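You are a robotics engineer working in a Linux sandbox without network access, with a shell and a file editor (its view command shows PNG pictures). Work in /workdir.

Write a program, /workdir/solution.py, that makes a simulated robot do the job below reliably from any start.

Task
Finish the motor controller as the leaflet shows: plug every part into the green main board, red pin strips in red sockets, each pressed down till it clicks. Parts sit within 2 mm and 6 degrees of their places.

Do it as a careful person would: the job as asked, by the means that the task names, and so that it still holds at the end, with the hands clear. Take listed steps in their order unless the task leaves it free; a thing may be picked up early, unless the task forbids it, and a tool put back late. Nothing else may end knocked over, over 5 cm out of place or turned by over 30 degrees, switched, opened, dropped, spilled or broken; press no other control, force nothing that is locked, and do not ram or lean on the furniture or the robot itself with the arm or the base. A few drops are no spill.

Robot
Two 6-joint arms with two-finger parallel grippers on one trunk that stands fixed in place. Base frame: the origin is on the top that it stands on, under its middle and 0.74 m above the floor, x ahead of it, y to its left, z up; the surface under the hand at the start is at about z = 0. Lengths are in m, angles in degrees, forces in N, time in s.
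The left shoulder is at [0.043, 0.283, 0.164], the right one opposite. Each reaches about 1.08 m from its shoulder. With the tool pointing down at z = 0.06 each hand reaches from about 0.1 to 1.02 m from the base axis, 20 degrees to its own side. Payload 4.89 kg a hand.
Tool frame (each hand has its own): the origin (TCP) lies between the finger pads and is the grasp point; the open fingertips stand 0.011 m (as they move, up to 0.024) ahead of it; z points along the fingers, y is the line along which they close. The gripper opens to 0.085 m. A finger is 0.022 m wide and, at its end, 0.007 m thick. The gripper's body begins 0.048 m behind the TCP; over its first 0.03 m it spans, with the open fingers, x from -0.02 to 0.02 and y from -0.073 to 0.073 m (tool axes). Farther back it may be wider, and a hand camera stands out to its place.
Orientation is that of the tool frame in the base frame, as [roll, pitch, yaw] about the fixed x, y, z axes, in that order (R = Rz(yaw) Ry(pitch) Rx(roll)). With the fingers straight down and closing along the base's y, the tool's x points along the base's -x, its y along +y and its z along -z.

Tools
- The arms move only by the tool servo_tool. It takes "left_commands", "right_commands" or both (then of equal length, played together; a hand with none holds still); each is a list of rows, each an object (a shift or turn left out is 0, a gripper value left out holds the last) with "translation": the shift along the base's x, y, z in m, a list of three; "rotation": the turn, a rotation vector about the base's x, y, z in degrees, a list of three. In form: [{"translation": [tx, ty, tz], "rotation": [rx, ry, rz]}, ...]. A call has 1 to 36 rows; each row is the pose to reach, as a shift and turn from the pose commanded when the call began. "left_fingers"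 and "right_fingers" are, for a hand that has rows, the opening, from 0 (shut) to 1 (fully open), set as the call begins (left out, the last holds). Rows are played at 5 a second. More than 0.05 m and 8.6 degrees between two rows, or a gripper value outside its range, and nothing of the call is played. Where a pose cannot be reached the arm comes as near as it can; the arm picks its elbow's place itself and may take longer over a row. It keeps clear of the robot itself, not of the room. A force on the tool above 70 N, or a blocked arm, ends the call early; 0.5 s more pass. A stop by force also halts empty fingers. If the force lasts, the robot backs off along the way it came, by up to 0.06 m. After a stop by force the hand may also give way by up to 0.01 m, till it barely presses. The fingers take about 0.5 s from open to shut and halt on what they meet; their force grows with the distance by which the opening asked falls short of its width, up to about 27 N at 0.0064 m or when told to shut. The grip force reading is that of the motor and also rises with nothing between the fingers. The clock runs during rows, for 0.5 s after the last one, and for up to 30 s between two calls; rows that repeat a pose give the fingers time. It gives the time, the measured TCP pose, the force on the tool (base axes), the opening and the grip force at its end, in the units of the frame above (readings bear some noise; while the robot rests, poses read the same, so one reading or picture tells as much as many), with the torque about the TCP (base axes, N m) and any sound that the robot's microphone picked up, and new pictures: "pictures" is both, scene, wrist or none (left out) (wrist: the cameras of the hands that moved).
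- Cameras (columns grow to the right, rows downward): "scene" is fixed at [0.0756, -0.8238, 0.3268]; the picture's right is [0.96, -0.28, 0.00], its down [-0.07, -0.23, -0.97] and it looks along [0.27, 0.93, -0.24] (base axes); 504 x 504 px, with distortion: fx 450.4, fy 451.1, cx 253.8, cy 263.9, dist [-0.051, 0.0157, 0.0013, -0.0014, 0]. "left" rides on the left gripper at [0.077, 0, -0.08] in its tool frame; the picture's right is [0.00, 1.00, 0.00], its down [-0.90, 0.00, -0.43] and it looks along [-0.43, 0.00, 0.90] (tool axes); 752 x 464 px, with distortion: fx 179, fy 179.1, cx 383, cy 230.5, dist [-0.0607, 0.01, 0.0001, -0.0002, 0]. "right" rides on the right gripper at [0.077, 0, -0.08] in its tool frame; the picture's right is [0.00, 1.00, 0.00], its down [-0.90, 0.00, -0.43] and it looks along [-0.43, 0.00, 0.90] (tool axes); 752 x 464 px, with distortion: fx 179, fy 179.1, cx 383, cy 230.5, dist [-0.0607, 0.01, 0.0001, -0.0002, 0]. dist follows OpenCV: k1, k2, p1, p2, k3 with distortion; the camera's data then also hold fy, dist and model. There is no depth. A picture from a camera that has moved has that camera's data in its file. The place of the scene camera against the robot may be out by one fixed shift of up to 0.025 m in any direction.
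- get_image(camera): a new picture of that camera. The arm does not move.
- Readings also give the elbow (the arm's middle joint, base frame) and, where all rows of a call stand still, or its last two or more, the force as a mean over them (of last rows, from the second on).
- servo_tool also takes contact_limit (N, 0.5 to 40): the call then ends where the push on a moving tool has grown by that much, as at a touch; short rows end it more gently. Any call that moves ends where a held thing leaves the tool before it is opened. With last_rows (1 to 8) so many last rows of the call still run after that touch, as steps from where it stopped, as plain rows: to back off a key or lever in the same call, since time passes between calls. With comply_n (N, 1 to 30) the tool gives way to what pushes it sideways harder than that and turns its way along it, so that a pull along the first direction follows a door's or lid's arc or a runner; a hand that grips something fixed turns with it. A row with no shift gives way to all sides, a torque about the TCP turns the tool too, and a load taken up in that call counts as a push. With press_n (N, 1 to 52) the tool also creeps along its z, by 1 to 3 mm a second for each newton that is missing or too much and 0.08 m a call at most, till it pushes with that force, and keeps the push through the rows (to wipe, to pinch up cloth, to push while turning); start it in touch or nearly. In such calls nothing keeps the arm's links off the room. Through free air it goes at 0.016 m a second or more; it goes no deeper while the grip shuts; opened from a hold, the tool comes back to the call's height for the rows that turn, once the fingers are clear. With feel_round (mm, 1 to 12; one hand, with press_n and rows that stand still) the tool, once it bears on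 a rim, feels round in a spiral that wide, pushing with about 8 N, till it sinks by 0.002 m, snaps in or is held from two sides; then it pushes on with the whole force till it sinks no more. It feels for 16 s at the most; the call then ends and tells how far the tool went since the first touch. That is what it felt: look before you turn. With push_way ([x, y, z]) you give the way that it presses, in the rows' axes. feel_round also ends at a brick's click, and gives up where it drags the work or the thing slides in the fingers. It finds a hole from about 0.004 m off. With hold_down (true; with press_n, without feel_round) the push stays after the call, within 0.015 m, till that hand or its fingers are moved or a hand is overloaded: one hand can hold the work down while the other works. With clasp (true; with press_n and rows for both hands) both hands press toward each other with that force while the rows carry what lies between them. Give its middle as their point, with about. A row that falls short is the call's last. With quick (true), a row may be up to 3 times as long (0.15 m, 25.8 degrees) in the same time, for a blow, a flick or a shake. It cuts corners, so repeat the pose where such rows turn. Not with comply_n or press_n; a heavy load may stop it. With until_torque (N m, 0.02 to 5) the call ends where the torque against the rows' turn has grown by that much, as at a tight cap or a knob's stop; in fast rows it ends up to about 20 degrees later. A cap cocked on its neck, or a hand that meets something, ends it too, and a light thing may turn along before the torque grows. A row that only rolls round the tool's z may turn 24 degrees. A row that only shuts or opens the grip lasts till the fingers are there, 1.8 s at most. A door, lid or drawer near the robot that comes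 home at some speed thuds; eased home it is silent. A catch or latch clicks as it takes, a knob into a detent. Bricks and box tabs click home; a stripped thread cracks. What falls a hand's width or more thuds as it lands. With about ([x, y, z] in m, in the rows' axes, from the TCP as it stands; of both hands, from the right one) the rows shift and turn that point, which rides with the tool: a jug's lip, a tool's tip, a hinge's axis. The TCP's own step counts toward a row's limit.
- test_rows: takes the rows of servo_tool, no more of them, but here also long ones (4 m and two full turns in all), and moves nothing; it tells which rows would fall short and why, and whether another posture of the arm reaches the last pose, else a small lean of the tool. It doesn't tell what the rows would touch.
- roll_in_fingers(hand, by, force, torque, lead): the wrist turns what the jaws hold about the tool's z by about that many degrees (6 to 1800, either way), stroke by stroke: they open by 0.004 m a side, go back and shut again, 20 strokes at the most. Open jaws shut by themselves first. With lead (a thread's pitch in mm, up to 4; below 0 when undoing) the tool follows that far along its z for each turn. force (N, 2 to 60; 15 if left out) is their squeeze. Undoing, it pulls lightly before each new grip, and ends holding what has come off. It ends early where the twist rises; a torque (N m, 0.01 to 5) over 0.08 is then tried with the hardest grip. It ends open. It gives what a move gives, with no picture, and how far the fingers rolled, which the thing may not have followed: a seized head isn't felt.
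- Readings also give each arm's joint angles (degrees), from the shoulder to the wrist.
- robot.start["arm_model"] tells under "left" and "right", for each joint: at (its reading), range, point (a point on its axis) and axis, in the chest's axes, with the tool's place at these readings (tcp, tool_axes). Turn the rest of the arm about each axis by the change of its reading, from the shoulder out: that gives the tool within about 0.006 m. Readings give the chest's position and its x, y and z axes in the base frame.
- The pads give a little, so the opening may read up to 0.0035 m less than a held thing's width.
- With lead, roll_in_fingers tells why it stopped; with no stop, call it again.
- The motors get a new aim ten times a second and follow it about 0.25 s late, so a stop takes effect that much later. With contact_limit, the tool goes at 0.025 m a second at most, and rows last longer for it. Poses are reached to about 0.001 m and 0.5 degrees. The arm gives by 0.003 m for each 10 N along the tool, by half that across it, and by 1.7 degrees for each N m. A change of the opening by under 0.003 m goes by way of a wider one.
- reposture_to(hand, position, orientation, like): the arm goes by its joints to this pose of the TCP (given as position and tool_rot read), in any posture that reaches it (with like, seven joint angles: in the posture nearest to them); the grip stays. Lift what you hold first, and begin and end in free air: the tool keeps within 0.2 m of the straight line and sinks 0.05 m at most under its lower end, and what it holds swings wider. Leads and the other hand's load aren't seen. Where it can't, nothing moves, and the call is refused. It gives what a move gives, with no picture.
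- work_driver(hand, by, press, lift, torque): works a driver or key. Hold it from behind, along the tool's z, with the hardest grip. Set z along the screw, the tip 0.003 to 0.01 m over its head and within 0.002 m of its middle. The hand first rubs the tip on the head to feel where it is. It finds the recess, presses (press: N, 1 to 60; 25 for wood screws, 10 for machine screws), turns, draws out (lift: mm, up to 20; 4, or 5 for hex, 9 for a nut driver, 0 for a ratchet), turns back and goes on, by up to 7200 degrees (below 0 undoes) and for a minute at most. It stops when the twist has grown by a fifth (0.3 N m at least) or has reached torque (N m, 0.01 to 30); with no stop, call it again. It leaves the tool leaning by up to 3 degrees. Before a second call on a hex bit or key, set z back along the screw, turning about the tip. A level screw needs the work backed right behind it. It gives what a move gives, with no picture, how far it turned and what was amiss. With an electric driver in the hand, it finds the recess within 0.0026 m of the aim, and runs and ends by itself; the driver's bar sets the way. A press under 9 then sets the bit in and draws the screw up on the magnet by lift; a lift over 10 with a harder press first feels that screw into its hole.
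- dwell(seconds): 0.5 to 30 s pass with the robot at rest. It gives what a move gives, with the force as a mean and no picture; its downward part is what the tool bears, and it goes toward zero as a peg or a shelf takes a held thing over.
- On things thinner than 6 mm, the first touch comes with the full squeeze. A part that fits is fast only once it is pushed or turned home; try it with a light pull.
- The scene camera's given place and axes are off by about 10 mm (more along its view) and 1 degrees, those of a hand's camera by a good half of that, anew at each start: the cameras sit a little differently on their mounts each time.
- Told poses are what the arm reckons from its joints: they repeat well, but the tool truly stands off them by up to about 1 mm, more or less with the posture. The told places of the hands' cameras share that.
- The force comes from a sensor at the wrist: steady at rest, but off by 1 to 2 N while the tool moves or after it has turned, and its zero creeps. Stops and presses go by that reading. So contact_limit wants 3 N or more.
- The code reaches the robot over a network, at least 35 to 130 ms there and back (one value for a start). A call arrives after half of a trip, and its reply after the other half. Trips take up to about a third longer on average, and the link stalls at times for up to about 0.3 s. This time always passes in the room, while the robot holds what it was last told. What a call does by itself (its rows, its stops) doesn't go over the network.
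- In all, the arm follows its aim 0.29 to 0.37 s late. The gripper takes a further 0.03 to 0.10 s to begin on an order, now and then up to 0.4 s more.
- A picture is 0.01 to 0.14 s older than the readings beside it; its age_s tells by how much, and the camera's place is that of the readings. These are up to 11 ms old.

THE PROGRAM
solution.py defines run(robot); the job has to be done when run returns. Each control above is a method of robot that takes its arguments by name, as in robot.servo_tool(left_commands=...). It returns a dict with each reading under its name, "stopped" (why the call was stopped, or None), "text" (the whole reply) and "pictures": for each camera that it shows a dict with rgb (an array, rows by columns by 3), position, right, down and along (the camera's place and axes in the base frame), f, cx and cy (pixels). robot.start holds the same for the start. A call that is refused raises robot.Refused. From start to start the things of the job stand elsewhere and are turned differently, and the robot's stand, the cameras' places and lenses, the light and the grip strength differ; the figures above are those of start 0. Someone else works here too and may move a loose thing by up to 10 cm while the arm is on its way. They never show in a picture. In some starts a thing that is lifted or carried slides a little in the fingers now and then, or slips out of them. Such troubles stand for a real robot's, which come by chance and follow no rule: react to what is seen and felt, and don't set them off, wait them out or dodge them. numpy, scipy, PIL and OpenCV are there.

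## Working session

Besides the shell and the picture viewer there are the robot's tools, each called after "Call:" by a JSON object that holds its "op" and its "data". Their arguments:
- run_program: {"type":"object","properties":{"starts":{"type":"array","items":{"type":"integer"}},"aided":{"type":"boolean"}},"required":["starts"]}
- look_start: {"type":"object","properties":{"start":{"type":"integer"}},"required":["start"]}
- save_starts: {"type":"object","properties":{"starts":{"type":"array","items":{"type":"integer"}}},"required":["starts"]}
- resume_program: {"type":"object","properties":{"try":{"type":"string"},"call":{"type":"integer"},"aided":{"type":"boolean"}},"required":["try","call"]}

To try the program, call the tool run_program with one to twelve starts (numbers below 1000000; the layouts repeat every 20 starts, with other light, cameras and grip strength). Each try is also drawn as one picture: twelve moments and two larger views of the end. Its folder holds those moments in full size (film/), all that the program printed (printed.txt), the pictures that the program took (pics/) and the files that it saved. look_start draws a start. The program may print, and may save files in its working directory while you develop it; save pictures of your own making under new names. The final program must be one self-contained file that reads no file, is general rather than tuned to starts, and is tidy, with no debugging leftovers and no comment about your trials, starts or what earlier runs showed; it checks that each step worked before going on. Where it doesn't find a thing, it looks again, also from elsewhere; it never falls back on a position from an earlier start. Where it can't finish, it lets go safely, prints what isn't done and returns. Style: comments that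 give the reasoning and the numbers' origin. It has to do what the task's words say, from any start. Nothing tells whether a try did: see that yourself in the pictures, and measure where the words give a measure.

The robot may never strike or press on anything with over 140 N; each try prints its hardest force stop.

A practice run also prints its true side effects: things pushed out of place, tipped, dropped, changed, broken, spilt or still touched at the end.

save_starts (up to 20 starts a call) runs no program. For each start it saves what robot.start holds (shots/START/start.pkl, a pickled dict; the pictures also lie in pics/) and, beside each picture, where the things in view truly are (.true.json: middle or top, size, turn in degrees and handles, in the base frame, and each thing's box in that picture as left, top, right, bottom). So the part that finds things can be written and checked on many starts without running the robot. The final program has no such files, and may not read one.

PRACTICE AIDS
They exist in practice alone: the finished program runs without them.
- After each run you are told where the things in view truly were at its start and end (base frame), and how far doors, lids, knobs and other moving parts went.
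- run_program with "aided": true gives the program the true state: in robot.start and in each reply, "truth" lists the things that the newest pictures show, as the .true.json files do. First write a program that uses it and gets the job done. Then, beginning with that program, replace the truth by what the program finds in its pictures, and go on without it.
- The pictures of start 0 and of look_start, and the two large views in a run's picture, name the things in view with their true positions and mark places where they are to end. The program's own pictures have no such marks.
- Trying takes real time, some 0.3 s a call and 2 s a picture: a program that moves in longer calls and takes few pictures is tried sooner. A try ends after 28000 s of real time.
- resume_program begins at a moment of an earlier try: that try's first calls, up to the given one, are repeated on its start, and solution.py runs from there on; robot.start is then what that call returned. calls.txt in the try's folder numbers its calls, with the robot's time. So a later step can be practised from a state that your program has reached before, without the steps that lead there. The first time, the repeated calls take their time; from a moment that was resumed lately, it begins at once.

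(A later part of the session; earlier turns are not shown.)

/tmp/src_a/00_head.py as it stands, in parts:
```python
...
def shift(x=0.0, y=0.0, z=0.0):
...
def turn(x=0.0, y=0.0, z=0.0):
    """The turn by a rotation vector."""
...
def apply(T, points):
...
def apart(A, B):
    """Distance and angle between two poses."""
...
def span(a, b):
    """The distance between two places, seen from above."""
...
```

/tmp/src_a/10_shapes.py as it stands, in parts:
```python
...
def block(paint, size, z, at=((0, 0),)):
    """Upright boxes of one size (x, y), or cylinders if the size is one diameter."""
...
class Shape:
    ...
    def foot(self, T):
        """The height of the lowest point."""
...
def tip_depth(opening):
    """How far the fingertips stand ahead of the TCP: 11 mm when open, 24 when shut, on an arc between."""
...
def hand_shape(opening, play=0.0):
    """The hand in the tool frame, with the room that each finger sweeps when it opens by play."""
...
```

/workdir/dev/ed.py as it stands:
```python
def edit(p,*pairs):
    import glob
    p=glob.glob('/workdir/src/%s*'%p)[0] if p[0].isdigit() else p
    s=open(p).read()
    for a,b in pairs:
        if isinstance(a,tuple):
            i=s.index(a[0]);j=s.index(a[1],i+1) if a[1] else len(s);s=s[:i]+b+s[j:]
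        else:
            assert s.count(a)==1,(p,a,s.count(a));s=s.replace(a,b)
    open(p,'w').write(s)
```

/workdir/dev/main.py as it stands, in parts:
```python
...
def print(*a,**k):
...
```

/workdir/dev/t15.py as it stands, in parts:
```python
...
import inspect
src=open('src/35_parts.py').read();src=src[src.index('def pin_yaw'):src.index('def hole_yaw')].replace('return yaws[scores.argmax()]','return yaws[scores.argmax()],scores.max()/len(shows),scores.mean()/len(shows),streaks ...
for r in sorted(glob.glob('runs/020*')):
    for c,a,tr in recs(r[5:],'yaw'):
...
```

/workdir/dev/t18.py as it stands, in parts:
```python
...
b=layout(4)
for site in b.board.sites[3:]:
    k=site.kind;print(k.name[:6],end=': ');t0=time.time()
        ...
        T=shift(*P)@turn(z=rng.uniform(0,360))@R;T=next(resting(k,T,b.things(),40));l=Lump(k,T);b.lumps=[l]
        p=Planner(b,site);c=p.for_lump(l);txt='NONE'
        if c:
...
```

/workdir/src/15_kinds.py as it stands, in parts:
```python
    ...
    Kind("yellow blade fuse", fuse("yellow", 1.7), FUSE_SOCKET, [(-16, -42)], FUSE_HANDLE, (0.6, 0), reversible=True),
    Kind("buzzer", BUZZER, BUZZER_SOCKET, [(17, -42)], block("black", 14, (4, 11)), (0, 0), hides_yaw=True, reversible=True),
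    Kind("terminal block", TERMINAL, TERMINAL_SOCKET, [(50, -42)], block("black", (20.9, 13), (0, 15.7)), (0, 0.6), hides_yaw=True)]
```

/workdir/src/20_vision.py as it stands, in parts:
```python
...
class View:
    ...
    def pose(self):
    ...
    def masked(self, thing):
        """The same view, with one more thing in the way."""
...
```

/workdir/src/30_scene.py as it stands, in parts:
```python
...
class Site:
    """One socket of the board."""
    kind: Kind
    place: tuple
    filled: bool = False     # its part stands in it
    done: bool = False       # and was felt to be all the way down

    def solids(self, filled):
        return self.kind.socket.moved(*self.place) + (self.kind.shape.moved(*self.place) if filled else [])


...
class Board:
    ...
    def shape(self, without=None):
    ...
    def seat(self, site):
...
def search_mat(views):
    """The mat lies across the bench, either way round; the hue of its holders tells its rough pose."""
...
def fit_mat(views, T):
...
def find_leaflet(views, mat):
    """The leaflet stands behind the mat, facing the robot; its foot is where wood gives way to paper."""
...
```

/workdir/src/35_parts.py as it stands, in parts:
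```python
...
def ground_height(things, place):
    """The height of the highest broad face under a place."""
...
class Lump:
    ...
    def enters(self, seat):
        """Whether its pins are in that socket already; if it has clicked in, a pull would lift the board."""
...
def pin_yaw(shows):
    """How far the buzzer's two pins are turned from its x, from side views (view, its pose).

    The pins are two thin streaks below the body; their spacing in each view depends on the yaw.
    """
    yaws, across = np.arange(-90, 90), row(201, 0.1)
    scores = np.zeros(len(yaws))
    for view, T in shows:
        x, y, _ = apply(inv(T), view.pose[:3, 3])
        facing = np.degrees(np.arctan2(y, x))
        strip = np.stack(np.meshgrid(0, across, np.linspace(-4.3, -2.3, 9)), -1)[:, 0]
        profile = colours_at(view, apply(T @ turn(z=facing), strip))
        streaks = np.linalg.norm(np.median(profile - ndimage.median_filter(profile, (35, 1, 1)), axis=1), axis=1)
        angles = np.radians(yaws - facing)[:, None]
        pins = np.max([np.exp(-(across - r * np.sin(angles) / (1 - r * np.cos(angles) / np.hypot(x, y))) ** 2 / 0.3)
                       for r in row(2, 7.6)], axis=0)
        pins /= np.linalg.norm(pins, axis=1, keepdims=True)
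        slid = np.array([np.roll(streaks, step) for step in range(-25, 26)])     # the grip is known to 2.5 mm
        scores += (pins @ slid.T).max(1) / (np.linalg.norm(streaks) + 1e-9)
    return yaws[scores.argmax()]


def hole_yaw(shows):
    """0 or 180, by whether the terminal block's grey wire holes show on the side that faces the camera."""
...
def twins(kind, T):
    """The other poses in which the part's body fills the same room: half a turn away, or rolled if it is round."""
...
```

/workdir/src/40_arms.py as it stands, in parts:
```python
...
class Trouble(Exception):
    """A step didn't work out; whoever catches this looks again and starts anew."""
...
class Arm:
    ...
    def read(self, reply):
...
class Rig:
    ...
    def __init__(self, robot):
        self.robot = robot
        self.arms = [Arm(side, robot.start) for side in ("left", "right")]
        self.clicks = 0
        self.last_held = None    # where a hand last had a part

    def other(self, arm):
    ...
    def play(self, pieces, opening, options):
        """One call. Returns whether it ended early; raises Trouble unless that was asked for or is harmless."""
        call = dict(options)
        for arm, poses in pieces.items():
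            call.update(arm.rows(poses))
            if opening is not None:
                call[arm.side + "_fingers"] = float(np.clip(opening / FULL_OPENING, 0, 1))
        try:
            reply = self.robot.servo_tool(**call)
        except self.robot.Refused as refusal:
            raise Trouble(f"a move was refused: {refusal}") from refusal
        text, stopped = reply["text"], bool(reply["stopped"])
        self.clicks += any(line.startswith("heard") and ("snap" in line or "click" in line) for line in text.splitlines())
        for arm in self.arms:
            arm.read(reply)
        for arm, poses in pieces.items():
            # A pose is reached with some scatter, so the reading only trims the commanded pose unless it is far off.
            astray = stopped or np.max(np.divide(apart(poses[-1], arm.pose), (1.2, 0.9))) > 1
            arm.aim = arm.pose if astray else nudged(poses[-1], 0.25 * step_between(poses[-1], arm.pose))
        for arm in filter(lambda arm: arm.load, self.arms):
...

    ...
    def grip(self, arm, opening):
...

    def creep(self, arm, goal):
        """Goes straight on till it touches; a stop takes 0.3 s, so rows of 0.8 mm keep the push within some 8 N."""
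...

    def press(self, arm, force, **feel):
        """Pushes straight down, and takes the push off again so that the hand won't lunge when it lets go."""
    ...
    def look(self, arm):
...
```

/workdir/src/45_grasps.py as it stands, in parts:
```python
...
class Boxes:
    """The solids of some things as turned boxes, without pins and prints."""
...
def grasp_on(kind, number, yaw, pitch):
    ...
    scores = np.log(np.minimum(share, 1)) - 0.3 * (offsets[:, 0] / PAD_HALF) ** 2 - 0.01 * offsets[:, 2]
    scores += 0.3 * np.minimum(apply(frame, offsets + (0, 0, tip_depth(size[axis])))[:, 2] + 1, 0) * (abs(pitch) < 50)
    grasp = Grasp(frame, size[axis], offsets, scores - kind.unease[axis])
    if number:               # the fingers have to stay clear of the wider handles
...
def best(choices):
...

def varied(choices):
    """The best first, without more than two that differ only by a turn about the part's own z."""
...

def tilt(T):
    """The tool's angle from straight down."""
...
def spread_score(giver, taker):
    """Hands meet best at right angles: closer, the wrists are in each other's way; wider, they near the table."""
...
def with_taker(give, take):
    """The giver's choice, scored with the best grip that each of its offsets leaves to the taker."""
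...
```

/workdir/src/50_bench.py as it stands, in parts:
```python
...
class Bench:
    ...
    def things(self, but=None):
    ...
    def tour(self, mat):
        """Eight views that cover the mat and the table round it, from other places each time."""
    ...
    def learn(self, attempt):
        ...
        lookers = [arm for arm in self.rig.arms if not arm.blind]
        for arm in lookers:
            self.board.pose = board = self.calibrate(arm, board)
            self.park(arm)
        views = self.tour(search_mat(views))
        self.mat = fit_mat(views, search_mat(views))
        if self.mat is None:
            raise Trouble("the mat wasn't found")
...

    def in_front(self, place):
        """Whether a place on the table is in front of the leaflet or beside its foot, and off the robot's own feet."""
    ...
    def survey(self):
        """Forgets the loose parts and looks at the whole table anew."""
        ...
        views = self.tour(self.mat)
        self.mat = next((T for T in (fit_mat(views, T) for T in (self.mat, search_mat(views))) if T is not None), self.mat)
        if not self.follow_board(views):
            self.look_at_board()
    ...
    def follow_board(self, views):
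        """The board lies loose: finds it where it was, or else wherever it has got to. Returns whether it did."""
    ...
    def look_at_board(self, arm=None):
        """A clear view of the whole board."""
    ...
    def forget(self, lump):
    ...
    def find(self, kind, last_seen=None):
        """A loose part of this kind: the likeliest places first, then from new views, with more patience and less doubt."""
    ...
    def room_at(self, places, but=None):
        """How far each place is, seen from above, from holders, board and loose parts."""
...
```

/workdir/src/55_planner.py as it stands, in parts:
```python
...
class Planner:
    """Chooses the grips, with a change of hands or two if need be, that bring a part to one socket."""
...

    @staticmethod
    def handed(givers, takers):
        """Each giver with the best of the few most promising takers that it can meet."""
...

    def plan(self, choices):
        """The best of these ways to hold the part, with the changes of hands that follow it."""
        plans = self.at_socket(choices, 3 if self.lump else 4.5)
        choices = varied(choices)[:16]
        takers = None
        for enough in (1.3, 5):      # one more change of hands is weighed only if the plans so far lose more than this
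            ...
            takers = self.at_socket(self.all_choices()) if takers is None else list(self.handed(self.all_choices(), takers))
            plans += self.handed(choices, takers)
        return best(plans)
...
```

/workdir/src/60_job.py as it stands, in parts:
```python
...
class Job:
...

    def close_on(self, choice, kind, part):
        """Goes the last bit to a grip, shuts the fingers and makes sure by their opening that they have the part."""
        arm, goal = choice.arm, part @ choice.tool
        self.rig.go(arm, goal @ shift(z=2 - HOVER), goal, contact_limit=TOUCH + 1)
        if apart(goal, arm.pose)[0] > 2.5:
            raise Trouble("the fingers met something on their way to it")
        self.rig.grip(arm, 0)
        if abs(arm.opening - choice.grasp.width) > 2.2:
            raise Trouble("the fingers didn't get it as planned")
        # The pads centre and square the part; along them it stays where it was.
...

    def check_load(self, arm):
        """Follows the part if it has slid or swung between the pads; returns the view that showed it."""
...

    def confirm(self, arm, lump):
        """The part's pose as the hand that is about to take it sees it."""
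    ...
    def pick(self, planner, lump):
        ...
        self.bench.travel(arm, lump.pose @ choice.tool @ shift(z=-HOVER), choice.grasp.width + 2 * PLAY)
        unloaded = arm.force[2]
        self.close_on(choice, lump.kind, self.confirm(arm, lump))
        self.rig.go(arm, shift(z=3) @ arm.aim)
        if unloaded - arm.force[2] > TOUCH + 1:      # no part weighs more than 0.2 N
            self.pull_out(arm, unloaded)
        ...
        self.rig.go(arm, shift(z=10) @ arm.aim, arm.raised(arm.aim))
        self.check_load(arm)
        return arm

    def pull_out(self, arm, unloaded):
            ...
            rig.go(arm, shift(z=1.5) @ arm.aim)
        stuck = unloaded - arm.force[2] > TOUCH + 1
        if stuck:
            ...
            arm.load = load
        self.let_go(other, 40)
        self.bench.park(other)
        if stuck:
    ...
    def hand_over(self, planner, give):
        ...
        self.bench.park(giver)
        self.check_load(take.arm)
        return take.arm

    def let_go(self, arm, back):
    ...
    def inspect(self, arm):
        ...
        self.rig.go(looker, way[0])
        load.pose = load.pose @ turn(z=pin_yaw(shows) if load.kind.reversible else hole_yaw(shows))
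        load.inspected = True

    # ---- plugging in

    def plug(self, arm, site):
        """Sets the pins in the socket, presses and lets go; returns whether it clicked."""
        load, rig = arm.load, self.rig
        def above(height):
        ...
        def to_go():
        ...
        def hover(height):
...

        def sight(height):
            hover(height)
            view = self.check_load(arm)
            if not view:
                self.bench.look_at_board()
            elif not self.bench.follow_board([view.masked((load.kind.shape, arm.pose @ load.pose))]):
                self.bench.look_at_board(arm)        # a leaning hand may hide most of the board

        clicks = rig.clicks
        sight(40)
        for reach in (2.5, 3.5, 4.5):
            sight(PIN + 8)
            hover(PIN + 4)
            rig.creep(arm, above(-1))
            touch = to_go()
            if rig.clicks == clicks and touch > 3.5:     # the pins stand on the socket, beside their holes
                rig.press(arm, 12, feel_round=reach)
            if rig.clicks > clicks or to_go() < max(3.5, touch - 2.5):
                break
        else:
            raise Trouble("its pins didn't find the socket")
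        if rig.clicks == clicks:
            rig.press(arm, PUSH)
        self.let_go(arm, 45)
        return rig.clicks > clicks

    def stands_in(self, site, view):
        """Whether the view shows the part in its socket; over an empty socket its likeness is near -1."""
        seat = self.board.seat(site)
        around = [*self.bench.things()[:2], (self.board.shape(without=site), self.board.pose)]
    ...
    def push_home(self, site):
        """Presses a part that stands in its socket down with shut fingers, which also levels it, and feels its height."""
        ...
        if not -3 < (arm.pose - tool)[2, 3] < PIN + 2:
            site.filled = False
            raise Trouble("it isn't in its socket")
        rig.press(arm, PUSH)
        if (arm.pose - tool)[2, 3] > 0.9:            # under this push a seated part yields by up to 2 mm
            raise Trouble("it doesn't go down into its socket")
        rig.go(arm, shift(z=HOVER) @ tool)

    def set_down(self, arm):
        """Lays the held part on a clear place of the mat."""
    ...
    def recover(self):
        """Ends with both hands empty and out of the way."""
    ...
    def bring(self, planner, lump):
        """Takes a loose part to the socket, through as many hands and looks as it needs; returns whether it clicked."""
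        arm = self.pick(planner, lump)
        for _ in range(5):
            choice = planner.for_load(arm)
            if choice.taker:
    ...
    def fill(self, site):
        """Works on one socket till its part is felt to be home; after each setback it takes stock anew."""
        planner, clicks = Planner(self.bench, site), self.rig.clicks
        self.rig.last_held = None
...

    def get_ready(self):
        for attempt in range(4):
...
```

```bash
cd /workdir && cat > /tmp/e.py <<'E'
exec(open('dev/ed.py').read())
edit('55',
('''        choices = varied(choices)[:16]
''','''        choices = sorted(choices, key=lambda choice: -choice.score)
'''),('plans += self.handed(choices, takers)','plans += itertools.islice(self.handed(choices, takers), 14)'))
edit('45',(('def varied(','def tilt(T)'),''))
edit('dev/t18.py',("txt='NONE'","txt='NONE %s %s'%(l.place,b.room_at(P[None],l))"))
E
python3 /tmp/e.py; python3 dev/t18.py 0 > /tmp/o1 & python3 dev/t18.py 1; wait; cat /tmp/o1
```

```text
steppe: x Rx16/20>Lx9/15(-4.3)  y Ly20/17>Rx9/0(-4.2)  up Lx16/30>Rx9/45(-5.6)  t2
proces: x Rx45/10>Ly18/0(-4.9)  y Ry18/23>Ly18/0(-2.8)  up NONE [416.08  -4.22  15.89] [10.5]  t2
radio : x Rx25/3>Ly24/0(-3.7)  y Ly24/35(-3.6)  up Rx25/42>Ly24/45(-5.6)  t8
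relay: x Rx23/0>Ly16/0(-1.6)  y Ly16/0>Ry16/0(-1.9)  up Lx23/30>Rx23/45(-2.9)  t5
red bl: x Rx19/33>Lx19/30(-8.1)  y Ry4/2>Ly4/0(-2.7)  up Ry4/30>Ly4/45(-4.7)  t8
yellow: x Lx19/42(-4.9)  y Ly4/2>Ry4/0(-2.7)  up Ry4/45>Ly4/30(-4.5)  t2
buzzer: x Lx14/0>Ry14/135>Lx14/45(-6.9)  y Ry14/15>Lx14/105>Ry14/15(-6.9)  up Rx14/45>Ly14/45(-5.3)  t30
termin: x Lx21/0>Rx21/0(-3.0)  y Ly13/0>Rx21/0(-3.6)  up Lx21/45>Rx21/30(-4.8)  t2
steppe: x Rx16/35>Lx9/0(-3.7)  y Ry20/17>Lx9/0(-4.6)  up Lx16/30>Rx9/45(-5.6)  t2
proces: x Rx45/10>Ly18/0(-4.8)  y Ry18/23>Ly18/0(-2.8)  up Lx45/39>Ry18/0(-6.2)  t3
radio : x Rx25/18>Ly24/0(-3.7)  y Ry24/35(-3.4)  up Rx25/27>Lx25/30(-6.1)  t11
relay: x Lx23/0>Ry16/0(-1.6)  y Ly16/0>Ry16/0(-2.0)  up Rx23/30>Lx23/45(-2.9)  t6
red bl: x Lx19/42(-4.9)  y Ry4/2>Ly4/0(-2.7)  up Ry4/45>Ly4/45(-4.3)  t2
yellow: x Rx19/3>Ly4/15(-4.9)  y Ry4/2>Ly4/0(-2.7)  up Ly4/45>Ry4/30(-4.5)  t2
buzzer: x Lx14/0>Ry14/15(-5.1)  y Ly14/15>Rx14/105>Ly14/15(-6.8)  up Ly14/0(-0.6) FALLBACK  t42
termin: x Rx21/0>Lx21/0(-3.0)  y Ly13/15>Rx21/0(-3.0)  up Rx21/45>Lx21/30(-4.8)  t2
```

```bash
cd /workdir && cat > /tmp/e.py <<'E'
exec(open('dev/ed.py').read())
edit('55',
(('    @staticmethod\n    def handed','    def plan('),'''    def handed(self, givers, takers):
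        """Each giver with the best of the few most promising takers that it can meet."""
        def can_meet(give, take):
            a, b = give.grasp.frame, take.grasp.frame
            crosswise = abs(a[:3, 1] @ b[:3, 1]) < 0.3       # four fingers fit on a round part in no other way
            return take.arm is not give.arm and spread_score(a, b) > -1 and (crosswise or not self.site.kind.shape.round[0])

        takers = sorted(takers, key=lambda choice: -choice.score)
        for give in givers:
            fitting = (take for take in takers if can_meet(give, take))
            if choice := best(with_taker(give, take) for take in itertools.islice(fitting, 6)):
                yield choice

'''))
edit('dev/t18.py',("b.board.sites[3:]:","b.board.sites[int(sys.argv[2]):int(sys.argv[3])]:"))
E
python3 /tmp/e.py; (for s in 0 2; do python3 dev/t18.py $s 9 10; done) > /tmp/o1 & for s in 1 3; do python3 dev/t18.py $s 9 10; done; wait; cat /tmp/o1
```

```text
buzzer: x Rx14/15>Ly14/15(-4.8)  y Ry14/0>Lx14/30(-4.5)  up Rx14/0(-0.3) FALLBACK  t7
buzzer: x Rx14/0>Ly14/15(-4.7)  y Ry14/0>Lx14/30(-4.5)  up Ry14/0(-0.3) FALLBACK  t8
buzzer: x Rx14/0>Ly14/15(-4.7)  y Ry14/15>Lx14/30(-4.7)  up Ly14/0(-0.3) FALLBACK  t9
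buzzer: x Lx14/0>Ry14/120>Lx14/45(-6.3)  y Ry14/0>Lx14/30(-4.5)  up Rx14/0(-0.3) FALLBACK  t15
```

```bash
cd /workdir && cat > /tmp/e.py <<'E'
exec(open('dev/ed.py').read())
edit('15',('block("black", 14, (4, 11))','block("black", 14, (0, 11))'))
edit('45',('''    scores += 0.3 * np.minimum(apply(frame, offsets + (0, 0, tip_depth(size[axis])))[:, 2] + 1, 0) * (abs(pitch) < 50)
''','''    if abs(pitch) < 50:      # tips that reach down beside the pins would meet the socket, or hide the buzzer's pins
        tips = apply(frame, offsets + (0, 0, tip_depth(size[axis])))[:, 2]
        scores += 0.3 * np.minimum(tips - (1.5 if is_round else -1), 0)
'''))
E
python3 /tmp/e.py; (for s in 0 2; do python3 dev/t18.py $s 9 10; done) > /tmp/o1 & for s in 1 3; do python3 dev/t18.py $s 9 10; done; wait; cat /tmp/o1
```

```text
buzzer: x Rx14/0>Ly14/30(-4.2)  y Ry14/0>Lx14/30(-4.2)  up Rx14/0(-0.2) FALLBACK  t7
buzzer: x Rx14/0>Ly14/30(-4.1)  y Ly14/45(-3.4)  up Ry14/0(-0.2) FALLBACK  t7
buzzer: x Rx14/0>Ly14/30(-4.1)  y Ry14/0>Lx14/30(-4.5)  up Ly14/0(-0.2) FALLBACK  t7
buzzer: x Lx14/0>Ry14/120>Lx14/45(-6.4)  y Ly14/45(-3.9)  up Ry14/0(-0.2) FALLBACK  t11
```

```bash
cd /workdir && cat > /tmp/e.py <<'E'
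exec(open('dev/ed.py').read())
edit('55',(('            crosswise =','\n        takers = sorted'),'''            askew = 0.3 < abs(a[:3, 1] @ b[:3, 1]) < 0.95    # four fingers fit on a part only crosswise or side by side
            return take.arm is not give.arm and spread_score(a, b) > -1 and not askew
'''))
E
python3 /tmp/e.py; (for s in 0 2; do python3 dev/t18.py $s 9 10; done) > /tmp/o1 & for s in 1 3; do python3 dev/t18.py $s 9 10; done; wait; cat /tmp/o1
```

```text
buzzer: x Rx14/0>Ly14/30(-4.2)  y Ry14/0>Lx14/15(-4.3)  up Rx14/45>Lx14/30(-6.5)  t15
buzzer: x Rx14/0>Ly14/30(-4.1)  y Ly14/45(-3.4)  up Rx14/30>Lx14/45(-6.5)  t16
buzzer: x Rx14/0>Ly14/30(-4.1)  y Ry14/15>Lx14/15(-4.6)  up Ry14/30>Ly14/45(-6.5)  t15
buzzer: x Lx14/0>Ry14/120>Lx14/45(-6.4)  y Ly14/45(-3.9)  up Rx14/45>Lx14/30(-6.4)  t25
```

```bash
cd /workdir && cat > /tmp/e.py <<'E'
exec(open('dev/ed.py').read())
edit('40',
('        self.clicks = 0\n','        self.clicked = False     # whether a click was heard since this was last reset\n'),
('self.clicks += any(','self.clicked |= any('),
('''    def creep(self''','''    def weigh(self, arm):
        """The downward pull on the hand, read at rest."""
        self.go(arm, arm.aim, arm.aim)
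        return -arm.force[2]

    def creep(self'''))
edit('35',
('''from side views (view, its pose).
''','''from side views (view, its pose); None if they don't show.
'''),
('''    return yaws[scores.argmax()]
''','''    return yaws[scores.argmax()] if scores.max() > 0.53 * len(shows) else None       # mere grain correlates by 0.4
'''))
edit('50',
(('        views = self.tour(search_mat(views))','        for arm in lookers:\n            balance'),'''        views = self.tour(search_mat(views))
        self.follow_mat(views)
'''),
('''    def in_front(self''','''    def follow_mat(self, views):
        """Finds the mat, where it was if it is still there, and the leaflet behind it."""
        found = None if self.mat is None else fit_mat(views, self.mat)
        found = fit_mat(views, search_mat(views)) if found is None else found
        if found is None:
            raise Trouble("the mat wasn't found")
        self.mat, self.leaflet = found, find_leaflet(views, found)
        self.walls = Boxes([(KEEP_OUT, pose()), (BEHIND_LEAFLET, self.leaflet)])

    def in_front(self'''),
(('        self.mat = next((T for','        if not self.follow_board(views)'),'        self.follow_mat(views)\n'))
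edit('30',("# its part stands in it","# its part has clicked in"))
edit('60',
(('    def close_on(','        self.rig.grip(arm, 0)'),'''    def close_on(self, choice, kind, part):
        """Goes the last bit to a grip, shuts the fingers and makes sure by their opening that they have the part."""
        arm, goal = choice.arm, part @ choice.tool
        touched = self.rig.go(arm, goal @ shift(z=2 - HOVER), goal, contact_limit=TOUCH + 1)
        if apart(goal, arm.pose)[0] > 2.5:
            raise Trouble("the fingers met something on their way to it")
        if not touched and hand_shape(choice.grasp.width).foot(goal) < ground_height(self.bench.things(), part[:3, 3]) + 0.8:
            self.rig.creep(arm, shift(z=-2) @ goal)      # tips that aren't right down ride over a flat part
'''),
(('    def check_load(','    def confirm('),''),
('''        unloaded = arm.force[2]
''','''        unloaded = self.rig.weigh(arm)
'''),
('if unloaded - arm.force[2] > TOUCH + 1:      # no','if self.rig.weigh(arm) - unloaded > TOUCH + 1:       # no'),
('''        self.check_load(arm)
        return arm''','        return arm'),
('''        self.check_load(take.arm)
''',''),
('stuck = unloaded - arm.force[2] > TOUCH + 1','stuck = rig.weigh(arm) - unloaded > TOUCH + 1'),
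('        self.let_go(other, 40)\n','        rig.go(other, shift(z=HOVER) @ other.pose)\n'),
(('        load.pose = load.pose @ turn(z=pin_yaw','    # ---- plugging'),'''        yaw = pin_yaw(shows) if load.kind.reversible else hole_yaw(shows)
        load.inspected = yaw is not None
        # A buzzer that shows no pins below has them on its other end.
        load.pose = load.pose @ turn(z=yaw) if load.inspected else twins(load.kind, load.pose)[-1]

'''),
('presses and lets go; returns whether it clicked."""','presses and lets go."""'),
(('        def sight(height)','    def stands_in'),'''        def sight(height):
            if arm.blind:
                return self.bench.look_at_board()
            hover(height)
            if not self.bench.follow_board([rig.look(arm).masked((load.kind.shape, arm.pose @ load.pose))]):
                self.bench.look_at_board(arm)        # a leaning hand may hide most of the board

        rig.clicked = False
        sight(40)
        for reach in (2.5, 3.5, 4.5):
            sight(PIN + 8)
            hover(PIN + 4)
            if abs(arm.opening - load.width) > 2.2:
                raise Trouble("it has shifted in the fingers")
            rig.creep(arm, above(-1))
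            touch = to_go()
            if not rig.clicked and touch > 3.5:      # the pins stand on the socket, beside their holes
                rig.press(arm, 12, feel_round=reach)
            beside = span(arm.pose[:3, 3], above(0)[:3, 3]) > reach + 0.7     # they slid off the socket's outer edge
            if rig.clicked or to_go() < max(3.5, touch - 2.5) and not beside:
                break
            rig.go(arm, shift(z=PIN) @ arm.aim)
        else:
            raise Trouble("its pins didn't find the socket")
        if not rig.clicked:
            rig.press(arm, PUSH)
        self.let_go(arm, 45)

'''),
('            site.filled = False\n','            rig.clicked = False\n'),
(('        if (arm.pose - tool)[2, 3] > 0.9','        rig.go(arm, shift(z=HOVER) @ tool)\n\n'),'''        if not rig.clicked or (arm.pose - tool)[2, 3] > 2:
            raise Trouble("it doesn't click down into its socket")
'''),
('as it needs; returns whether it clicked."""','as it needs."""'),
('        for _ in range(5):\n            choice','        for _ in range(6):\n            choice'),
(('        planner, clicks =','    def get_ready'),'''        planner, rig, pushed = Planner(self.bench, site), self.rig, False
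        rig.clicked, rig.last_held = site.filled, None
        for _ in range(ATTEMPTS):
            try:
                if self.upset:
                    self.recover()
                    self.bench.survey()
                    self.upset = False
                if not rig.clicked:
                    lump = self.bench.find(site.kind, rig.last_held)
                    if pushed or not lump.enters(self.board.seat(site)):
                        self.bring(planner, lump)
                    self.bench.forget(lump)
                if not rig.clicked and not self.stands_in(site, self.bench.look_at_board()):
                    raise Trouble("it doesn't stand in its socket")
                pushed = True
                self.push_home(site)
                site.filled = site.done = True
                return
            except SETBACKS as trouble:
                print(f"{site.kind.name}: {trouble}")
                site.filled, self.upset = rig.clicked, True

'''))
E
python3 /tmp/e.py && python3 -c "exec(open('dev/lib.py').read())" && grep -n "clicks\|check_load" src/*.py; python3 dev/t9.py 0 7 11 12 13 14 & python3 dev/t9.py 15 19 3 5 ; wait
```

```text
15: red Rx19/41(-5.0) yel Rx19/41(-4.8) t2
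19: red Lx19/41(-5.2) yel Rx19/4>Ly4/15(-5.3) t2
3: red Rx19/4>Ly4/15(-5.4) yel Rx19/4>Ly4/15(-5.3) t2
5: ste Ly9/0(-1.7) rel Lx23/30>Rx23/30(-3.2) red Rx19/4>Ly4/15(-5.3) t2
0: ste Lx9/15(-1.6) rel Lx23/0>Ry16/0(-1.6) red Rx19/4>Ly4/15(-5.3) yel Rx19/11>Ly4/15(-5.8) t3
7: red Rx19/41(-4.9) yel Lx19/41(-4.8) t2
11: ste Ly9/0(-1.7) ste Lx9/15(-1.6) red Rx19/41(-5.2) yel Rx19/4>Ly4/15(-5.3) t2
12: red Rx19/41(-4.9) yel Rx19/4>Ly4/15(-5.3) t2
13: ste Lx9/0(-1.6) red Rx19/34>Lx19/30(-7.8) yel Rx19/41(-4.9) t6
14: red Lx19/4>Ry4/15(-5.3) yel Rx19/4>Ly4/15(-5.3) t2
```

Call:
{"op": "run_program", "data": {"starts": [20,27,11,12,13,14,19], "aided": true}}

```text
start 20: the program ran to its end; ended at 1222 s after 665 calls; force stops 0; side effects: none; picture: runs/021_start20/film.png
truly, at the start (base frame, m): green main board middle [0.213, -0.005, 0.021], turned 88.0 degrees; purple stepper driver middle [0.218, 0.193, 0.019], turned -19.0 degrees; purple stepper driver middle [0.23, 0.122, 0.019], turned 49.0 degrees; purple stepper driver middle [0.46, 0.251, 0.019], turned 95.0 degrees; purple stepper driver middle [0.429, -0.139, 0.019], turned -72.0 degrees; blue processor board middle [0.46, 0.015, 0.015], turned 55.0 degrees; black radio module middle [0.474, 0.11, 0.015], turned 95.0 degrees; black relay middle [0.396, 0.078, 0.016], turned -180.0 degrees; red blade fuse middle [0.335, -0.158, 0.01], turned -4.0 degrees; yellow blade fuse middle [0.315, -0.339, 0.01], turned 71.0 degrees; orange terminal block middle [0.207, -0.314, 0.019], turned -76.0 degrees; white buzzer middle [0.327, -0.235, 0.017], turned 93.0 degrees; motor controller leaflet middle [0.62, -0.02, 0.133], turned -90.0 degrees; grey work mat middle [0.321, -0.034, 0.013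], turned -89.0 degrees
truly, at the end (base frame, m): green main board middle [0.214, -0.005, 0.021], turned 88.0 degrees; purple stepper driver middle [0.18, -0.024, 0.038], turned 88.0 degrees; purple stepper driver middle [0.181, 0.016, 0.038], turned 88.0 degrees; purple stepper driver middle [0.182, 0.056, 0.038], turned 89.0 degrees; purple stepper driver middle [0.178, -0.062, 0.038], turned 88.0 degrees; blue processor board middle [0.217, -0.054, 0.034], turned 88.0 degrees; black radio module middle [0.219, 0.009, 0.033], turned 89.0 degrees; black relay middle [0.22, 0.055, 0.043], turned 89.0 degrees; red blade fuse middle [0.254, -0.064, 0.036], turned -92.0 degrees; yellow blade fuse middle [0.255, -0.022, 0.036], turned 88.0 degrees; orange terminal block middle [0.257, 0.044, 0.038], turned 89.0 degrees; white buzzer middle [0.256, 0.011, 0.036], turned -92.0 degrees
[155] stepper driver: it is stuck
[379] red blade fuse: the fingers didn't get it as planned
[424] red blade fuse: it is stuck
[553] buzzer: it is stuck
[664] All parts are plugged in.

start 27: the program ran to its end; ended at 1011 s after 694 calls; force stops 0; side effects: none; picture: runs/021_start27/film.png
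truly, at the start (base frame, m): green main board middle [0.283, 0.09, 0.021], turned -171.0 degrees; purple stepper driver middle [0.418, 0.199, 0.019], turned 134.0 degrees; purple stepper driver middle [0.523, 0.446, 0.019], turned -154.0 degrees; purple stepper driver middle [0.442, 0.036, 0.019], turned 34.0 degrees; purple stepper driver middle [0.296, 0.277, 0.019], turned -67.0 degrees; blue processor board middle [0.25, 0.227, 0.015], turned -112.0 degrees; black radio module middle [0.487, 0.058, 0.015], turned 64.0 degrees; black relay middle [0.481, 0.177, 0.024], turned 135.0 degrees; red blade fuse middle [0.458, -0.185, 0.01], turned -120.0 degrees; yellow blade fuse middle [0.49, -0.116, 0.01], turned -165.0 degrees; orange terminal block middle [0.422, -0.147, 0.019], turned -3.0 degrees; white buzzer middle [0.332, -0.036, 0.017], turned -8.0 degrees; motor controller leaflet middle [0.67, 0.13, 0.133], turned -90.0 degrees; grey work mat middle [0.376, 0.139, 0.013], turned -89.0 degrees
truly, at the end (base frame, m): green main board middle [0.283, 0.09, 0.021], turned -171.0 degrees; purple stepper driver middle [0.308, 0.06, 0.038], turned -171.0 degrees; purple stepper driver middle [0.229, 0.048, 0.038], turned -171.0 degrees; purple stepper driver middle [0.269, 0.054, 0.038], turned -171.0 degrees; purple stepper driver middle [0.348, 0.066, 0.038], turned -171.0 degrees; blue processor board middle [0.331, 0.102, 0.034], turned -172.0 degrees; black radio module middle [0.443, 0.022, 0.015], turned 92.0 degrees; black relay middle [0.481, 0.178, 0.024], turned 135.0 degrees; red blade fuse middle [0.459, -0.185, 0.01], turned -120.0 degrees; yellow blade fuse middle [0.49, -0.116, 0.01], turned -165.0 degrees; orange terminal block middle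 [0.422, -0.147, 0.019], turned -3.0 degrees; white buzzer middle [0.332, -0.036, 0.017], turned -8.0 degrees; grey work mat middle [0.376, 0.139, 0.013], turned -89.0 degrees; motor controller leaflet middle [0.67, 0.13, 0.133], turned -90.0 degrees
inal block: a pose was out of reach
[587] terminal block: a pose was out of reach
[589] terminal block: a pose was out of reach
[591] last look: a pose was out of reach
[593] radio module: a pose was out of reach
[595] radio module: a pose was out of reach
[597] radio module: a pose was out of reach
[599] radio module: a pose was out of reach
[601] radio module: a pose was out of reach
[603] radio module: a pose was out of reach
[605] radio module: a pose was out of reach
[607] radio module: a pose was out of reach
[609] relay: a pose was out of reach
[611] relay: a pose was out of reach
[613] relay: a pose was out of reach
[615] relay: a pose was out of reach
[617] relay: a pose was out of reach
[619] relay: a pose was out of reach
[621] relay: a pose was out of reach
[623] relay: a pose was out of reach
[625] red blade fuse: a pose was out of reach
[627] red blade fuse: a pose was out of reach
[629] red blade fuse: a pose was out of reach
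[631] red blade fuse: a pose was out of reach
[633] red blade fuse: a pose was out of reach
[635] red blade fuse: a pose was out of reach
[637] red blade fuse: a pose was out of reach
[639] red blade fuse: a pose was out of reach
[641] yellow blade fuse: a pose was out of reach
[643] yellow blade fuse: a pose was out of reach
[645] yellow blade fuse: a pose was out of reach
[647] yellow blade fuse: a pose was out of reach
[649] yellow blade fuse: a pose was out of reach
[651] yellow blade fuse: a pose was out of reach
[653] yellow blade fuse: a pose was out of reach
[655] yellow blade fuse: a pose was out of reach
[657] buzzer: a pose was out of reach
[659] buzzer: a pose was out of reach
[661] buzzer: a pose was out of reach
[663] buzzer: a pose was out of reach
[665] buzzer: a pose was out of reach
[667] buzzer: a pose was out of reach
[669] buzzer: a pose was out of reach
[671] buzzer: a pose was out of reach
[673] terminal block: a pose was out of reach
[675] terminal block: a pose was out of reach
[677] terminal block: a pose was out of reach
[679] terminal block: a pose was out of reach
[681] terminal block: a pose was out of reach
[683] terminal block: a pose was out of reach
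[685] terminal block: a pose was out of reach
[687] terminal block: a pose was out of reach
[689] clearing the hands: a pose was out of reach
[691] clearing the hands: a pose was out of reach
[693] clearing the hands: a pose was out of reach
[693] Not plugged in: radio module, relay, red blade fuse, yellow blade fuse, buzzer, terminal block

start 11: the program ran to its end; ended at 839 s after 439 calls; force stops 0; side effects: none; picture: runs/021_start11/film.png
truly, at the start (base frame, m): green main board middle [0.325, 0.061, 0.021], turned -81.0 degrees; purple stepper driver middle [0.294, 0.276, 0.019], turned -42.0 degrees; purple stepper driver middle [0.23, 0.294, 0.019], turned 7.0 degrees; purple stepper driver middle [0.478, 0.134, 0.019], turned 131.0 degrees; purple stepper driver middle [0.433, 0.376, 0.019], turned -179.0 degrees; blue processor board middle [0.405, 0.23, 0.015], turned 10.0 degrees; black radio module middle [0.149, -0.014, 0.015], turned -115.0 degrees; black relay middle [0.462, 0.213, 0.024], turned 78.0 degrees; red blade fuse middle [0.32, -0.176, 0.01], turned -168.0 degrees; yellow blade fuse middle [0.225, -0.169, 0.01], turned 25.0 degrees; orange terminal block middle [0.423, -0.231, 0.019], turned 89.0 degrees; white buzzer middle [0.39, -0.187, 0.017], turned 87.0 degrees; motor controller leaflet middle [0.609, 0.194, 0.133], turned -91.0 degrees; grey work mat middle [0.314, 0.101, 0.013], turned -91.0 degrees
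truly, at the end (base frame, m): green main board middle [0.325, 0.06, 0.021], turned -81.0 degrees; purple stepper driver middle [0.348, 0.125, 0.038], turned -82.0 degrees; purple stepper driver middle [0.36, 0.046, 0.038], turned -81.0 degrees; purple stepper driver middle [0.367, 0.006, 0.038], turned -82.0 degrees; purple stepper driver middle [0.354, 0.085, 0.038], turned -81.0 degrees; blue processor board middle [0.312, 0.108, 0.034], turned -81.0 degrees; black radio module middle [0.322, 0.046, 0.033], turned -81.0 degrees; black relay middle [0.329, 0.0, 0.043], turned -81.0 degrees; red blade fuse middle [0.274, 0.111, 0.036], turned 99.0 degrees; yellow blade fuse middle [0.281, 0.069, 0.036], turned 99.0 degrees; orange terminal block middle [0.291, 0.005, 0.038], turned -80.0 degrees; white buzzer middle [0.286, 0.037, 0.036], turned -80.0 degrees; motor controller leaflet middle [0.609, 0.194, 0.133], turned -91.0 degrees
[438] All parts are plugged in.

start 12: the program ran to its end; ended at 837 s after 469 calls; force stops 0; side effects: none; picture: runs/021_start12/film.png
truly, at the start (base frame, m): green main board middle [0.316, -0.033, 0.021], turned 95.0 degrees; purple stepper driver middle [0.475, 0.033, 0.019], turned -18.0 degrees; purple stepper driver middle [0.184, 0.168, 0.019], turned 164.0 degrees; purple stepper driver middle [0.234, 0.202, 0.019], turned 130.0 degrees; purple stepper driver middle [0.446, -0.058, 0.019], turned 140.0 degrees; blue processor board middle [0.419, 0.305, 0.015], turned -59.0 degrees; black radio module middle [0.419, 0.147, 0.015], turned 95.0 degrees; black relay middle [0.358, -0.314, 0.024], turned 124.0 degrees; red blade fuse middle [0.255, 0.141, 0.01], turned 65.0 degrees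; yellow blade fuse middle [0.404, -0.197, 0.01], turned 167.0 degrees; orange terminal block middle [0.413, 0.013, 0.019], turned -124.0 degrees; white buzzer middle [0.261, -0.291, 0.017], turned 37.0 degrees; motor controller leaflet middle [0.62, -0.02, 0.133], turned -90.0 degrees; grey work mat middle [0.311, 0.001, 0.013], turned -86.0 degrees
truly, at the end (base frame, m): green main board middle [0.316, -0.032, 0.021], turned 94.0 degrees; purple stepper driver middle [0.287, -0.095, 0.038], turned 95.0 degrees; purple stepper driver middle [0.278, 0.025, 0.038], turned 94.0 degrees; purple stepper driver middle [0.284, -0.055, 0.038], turned 95.0 degrees; purple stepper driver middle [0.281, -0.015, 0.038], turned 94.0 degrees; blue processor board middle [0.324, -0.081, 0.034], turned 94.0 degrees; black radio module middle [0.32, -0.018, 0.033], turned 94.0 degrees; black relay middle [0.317, 0.028, 0.043], turned 94.0 degrees; red blade fuse middle [0.362, -0.086, 0.036], turned -86.0 degrees; yellow blade fuse middle [0.359, -0.046, 0.036], turned -88.0 degrees; orange terminal block middle [0.354, 0.021, 0.038], turned 94.0 degrees; white buzzer middle [0.356, -0.012, 0.036], turned 94.0 degrees
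[109] stepper driver: it no longer lies where it was
[468] All parts are plugged in.

start 13: the program ran to its end; ended at 917 s after 471 calls; force stops 0; side effects: none; picture: runs/021_start13/film.png
truly, at the start (base frame, m): green main board middle [0.238, -0.088, 0.021], turned -123.0 degrees; purple stepper driver middle [0.409, 0.289, 0.011], turned 0.0 degrees; purple stepper driver middle [0.297, 0.219, 0.019], turned 83.0 degrees; purple stepper driver middle [0.519, -0.043, 0.019], turned 94.0 degrees; purple stepper driver middle [0.433, 0.192, 0.019], turned -17.0 degrees; blue processor board middle [0.461, 0.011, 0.015], turned 18.0 degrees; black radio module middle [0.519, 0.218, 0.015], turned -116.0 degrees; black relay middle [0.487, 0.07, 0.024], turned 40.0 degrees; red blade fuse middle [0.256, -0.322, 0.01], turned -30.0 degrees; yellow blade fuse middle [0.53, -0.159, 0.01], turned -44.0 degrees; orange terminal block middle [0.337, -0.31, 0.019], turned 73.0 degrees; white buzzer middle [0.504, -0.093, 0.017], turned 38.0 degrees; motor controller leaflet middle [0.669, -0.021, 0.133], turned -90.0 degrees
truly, at the end (base frame, m): green main board middle [0.238, -0.088, 0.021], turned -124.0 degrees; purple stepper driver middle [0.299, -0.056, 0.038], turned -124.0 degrees; purple stepper driver middle [0.233, -0.156, 0.038], turned -124.0 degrees; purple stepper driver middle [0.255, -0.123, 0.038], turned -124.0 degrees; purple stepper driver middle [0.277, -0.09, 0.038], turned -123.0 degrees; blue processor board middle [0.261, -0.045, 0.034], turned -124.0 degrees; black radio module middle [0.227, -0.097, 0.033], turned -124.0 degrees; black relay middle [0.201, -0.135, 0.043], turned -124.0 degrees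; red blade fuse middle [0.235, -0.017, 0.036], turned -125.0 degrees; yellow blade fuse middle [0.212, -0.051, 0.036], turned 56.0 degrees; orange terminal block middle [0.176, -0.106, 0.038], turned -124.0 degrees; white buzzer middle [0.195, -0.078, 0.036], turned 28.0 degrees
[141] stepper driver: the stepper driver slipped out of the fingers
[470] All parts are plugged in.

start 14: the program ran to its end; ended at 114 s after 60 calls; force stops 0; side effects: none; picture: runs/021_start14/film.png
truly, at the start (base frame, m): green main board middle [0.25, 0.0, 0.02], turned 89.0 degrees; purple stepper driver middle [0.361, 0.04, 0.019], turned -9.0 degrees; purple stepper driver middle [0.338, 0.283, 0.019], turned 33.0 degrees; purple stepper driver middle [0.25, 0.143, 0.019], turned -40.0 degrees; purple stepper driver middle [0.417, 0.388, 0.011], turned -29.0 degrees; blue processor board middle [0.428, 0.206, 0.015], turned 35.0 degrees; black radio module middle [0.414, -0.119, 0.015], turned 103.0 degrees; black relay middle [0.278, -0.23, 0.024], turned 66.0 degrees; red blade fuse middle [0.52, 0.061, 0.01], turned -17.0 degrees; yellow blade fuse middle [0.513, -0.169, 0.01], turned -91.0 degrees; orange terminal block middle [0.487, 0.019, 0.019], turned 68.0 degrees; white buzzer middle [0.261, -0.193, 0.017], turned 178.0 degrees; motor controller leaflet middle [0.67, 0.03, 0.133], turned -90.0 degrees; grey work mat middle [0.375, 0.03, 0.013], turned -90.0 degrees
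truly, at the end (base frame, m): green main board middle [0.25, 0.0, 0.02], turned 89.0 degrees; purple stepper driver middle [0.361, 0.04, 0.019], turned -9.0 degrees; purple stepper driver middle [0.338, 0.283, 0.019], turned 33.0 degrees; purple stepper driver middle [0.25, 0.143, 0.019], turned -40.0 degrees; purple stepper driver middle [0.417, 0.388, 0.011], turned -29.0 degrees; blue processor board middle [0.428, 0.206, 0.015], turned 35.0 degrees; black radio module middle [0.414, -0.119, 0.015], turned 103.0 degrees; black relay middle [0.278, -0.23, 0.024], turned 66.0 degrees; red blade fuse middle [0.52, 0.061, 0.01], turned -17.0 degrees; yellow blade fuse middle [0.513, -0.169, 0.01], turned -91.0 degrees; orange terminal block middle [0.487, 0.019, 0.019], turned 68.0 degrees; white buzzer middle [0.261, -0.193, 0.017], turned 178.0 degrees
[14] first look: the main board wasn't found
[28] first look: the main board wasn't found
[42] first look: the main board wasn't found
[56] first look: the main board wasn't found
[59] Not plugged in: stepper driver, stepper driver, stepper driver, stepper driver, processor board, radio module, relay, red blade fuse, yellow blade fuse, buzzer, terminal block

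start 19: the program ran to its end; ended at 873 s after 469 calls; force stops 0; side effects: none; picture: runs/021_start19/film.png
truly, at the start (base frame, m): green main board middle [0.33, 0.08, 0.021], turned -90.0 degrees; purple stepper driver middle [0.35, 0.408, 0.019], turned 15.0 degrees; purple stepper driver middle [0.202, 0.09, 0.019], turned 52.0 degrees; purple stepper driver middle [0.253, 0.225, 0.019], turned 88.0 degrees; purple stepper driver middle [0.443, -0.113, 0.019], turned -12.0 degrees; blue processor board middle [0.356, 0.448, 0.007], turned -16.0 degrees; black radio module middle [0.483, 0.14, 0.015], turned 58.0 degrees; black relay middle [0.166, -0.014, 0.024], turned 117.0 degrees; red blade fuse middle [0.271, -0.218, 0.01], turned 94.0 degrees; yellow blade fuse middle [0.481, -0.019, 0.01], turned -118.0 degrees; orange terminal block middle [0.478, -0.134, 0.019], turned -121.0 degrees; white buzzer middle [0.297, -0.175, 0.017], turned 159.0 degrees; motor controller leaflet middle [0.62, 0.08, 0.133], turned -90.0 degrees; grey work mat middle [0.325, 0.08, 0.013], turned -90.0 degrees
truly, at the end (base frame, m): green main board middle [0.33, 0.08, 0.021], turned -90.0 degrees; purple stepper driver middle [0.363, 0.02, 0.038], turned -90.0 degrees; purple stepper driver middle [0.363, 0.058, 0.038], turned -90.0 degrees; purple stepper driver middle [0.363, 0.14, 0.038], turned -90.0 degrees; purple stepper driver middle [0.363, 0.1, 0.038], turned -90.0 degrees; blue processor board middle [0.325, 0.128, 0.034], turned -90.0 degrees; black radio module middle [0.326, 0.066, 0.033], turned -90.0 degrees; black relay middle [0.326, 0.02, 0.043], turned -90.0 degrees; red blade fuse middle [0.288, 0.137, 0.036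], turned 90.0 degrees; yellow blade fuse middle [0.288, 0.096, 0.036], turned -90.0 degrees; orange terminal block middle [0.288, 0.03, 0.038], turned -90.0 degrees; white buzzer middle [0.288, 0.063, 0.036], turned -88.0 degrees
[255] red blade fuse: it no longer lies where it was
[468] All parts are plugged in.
```

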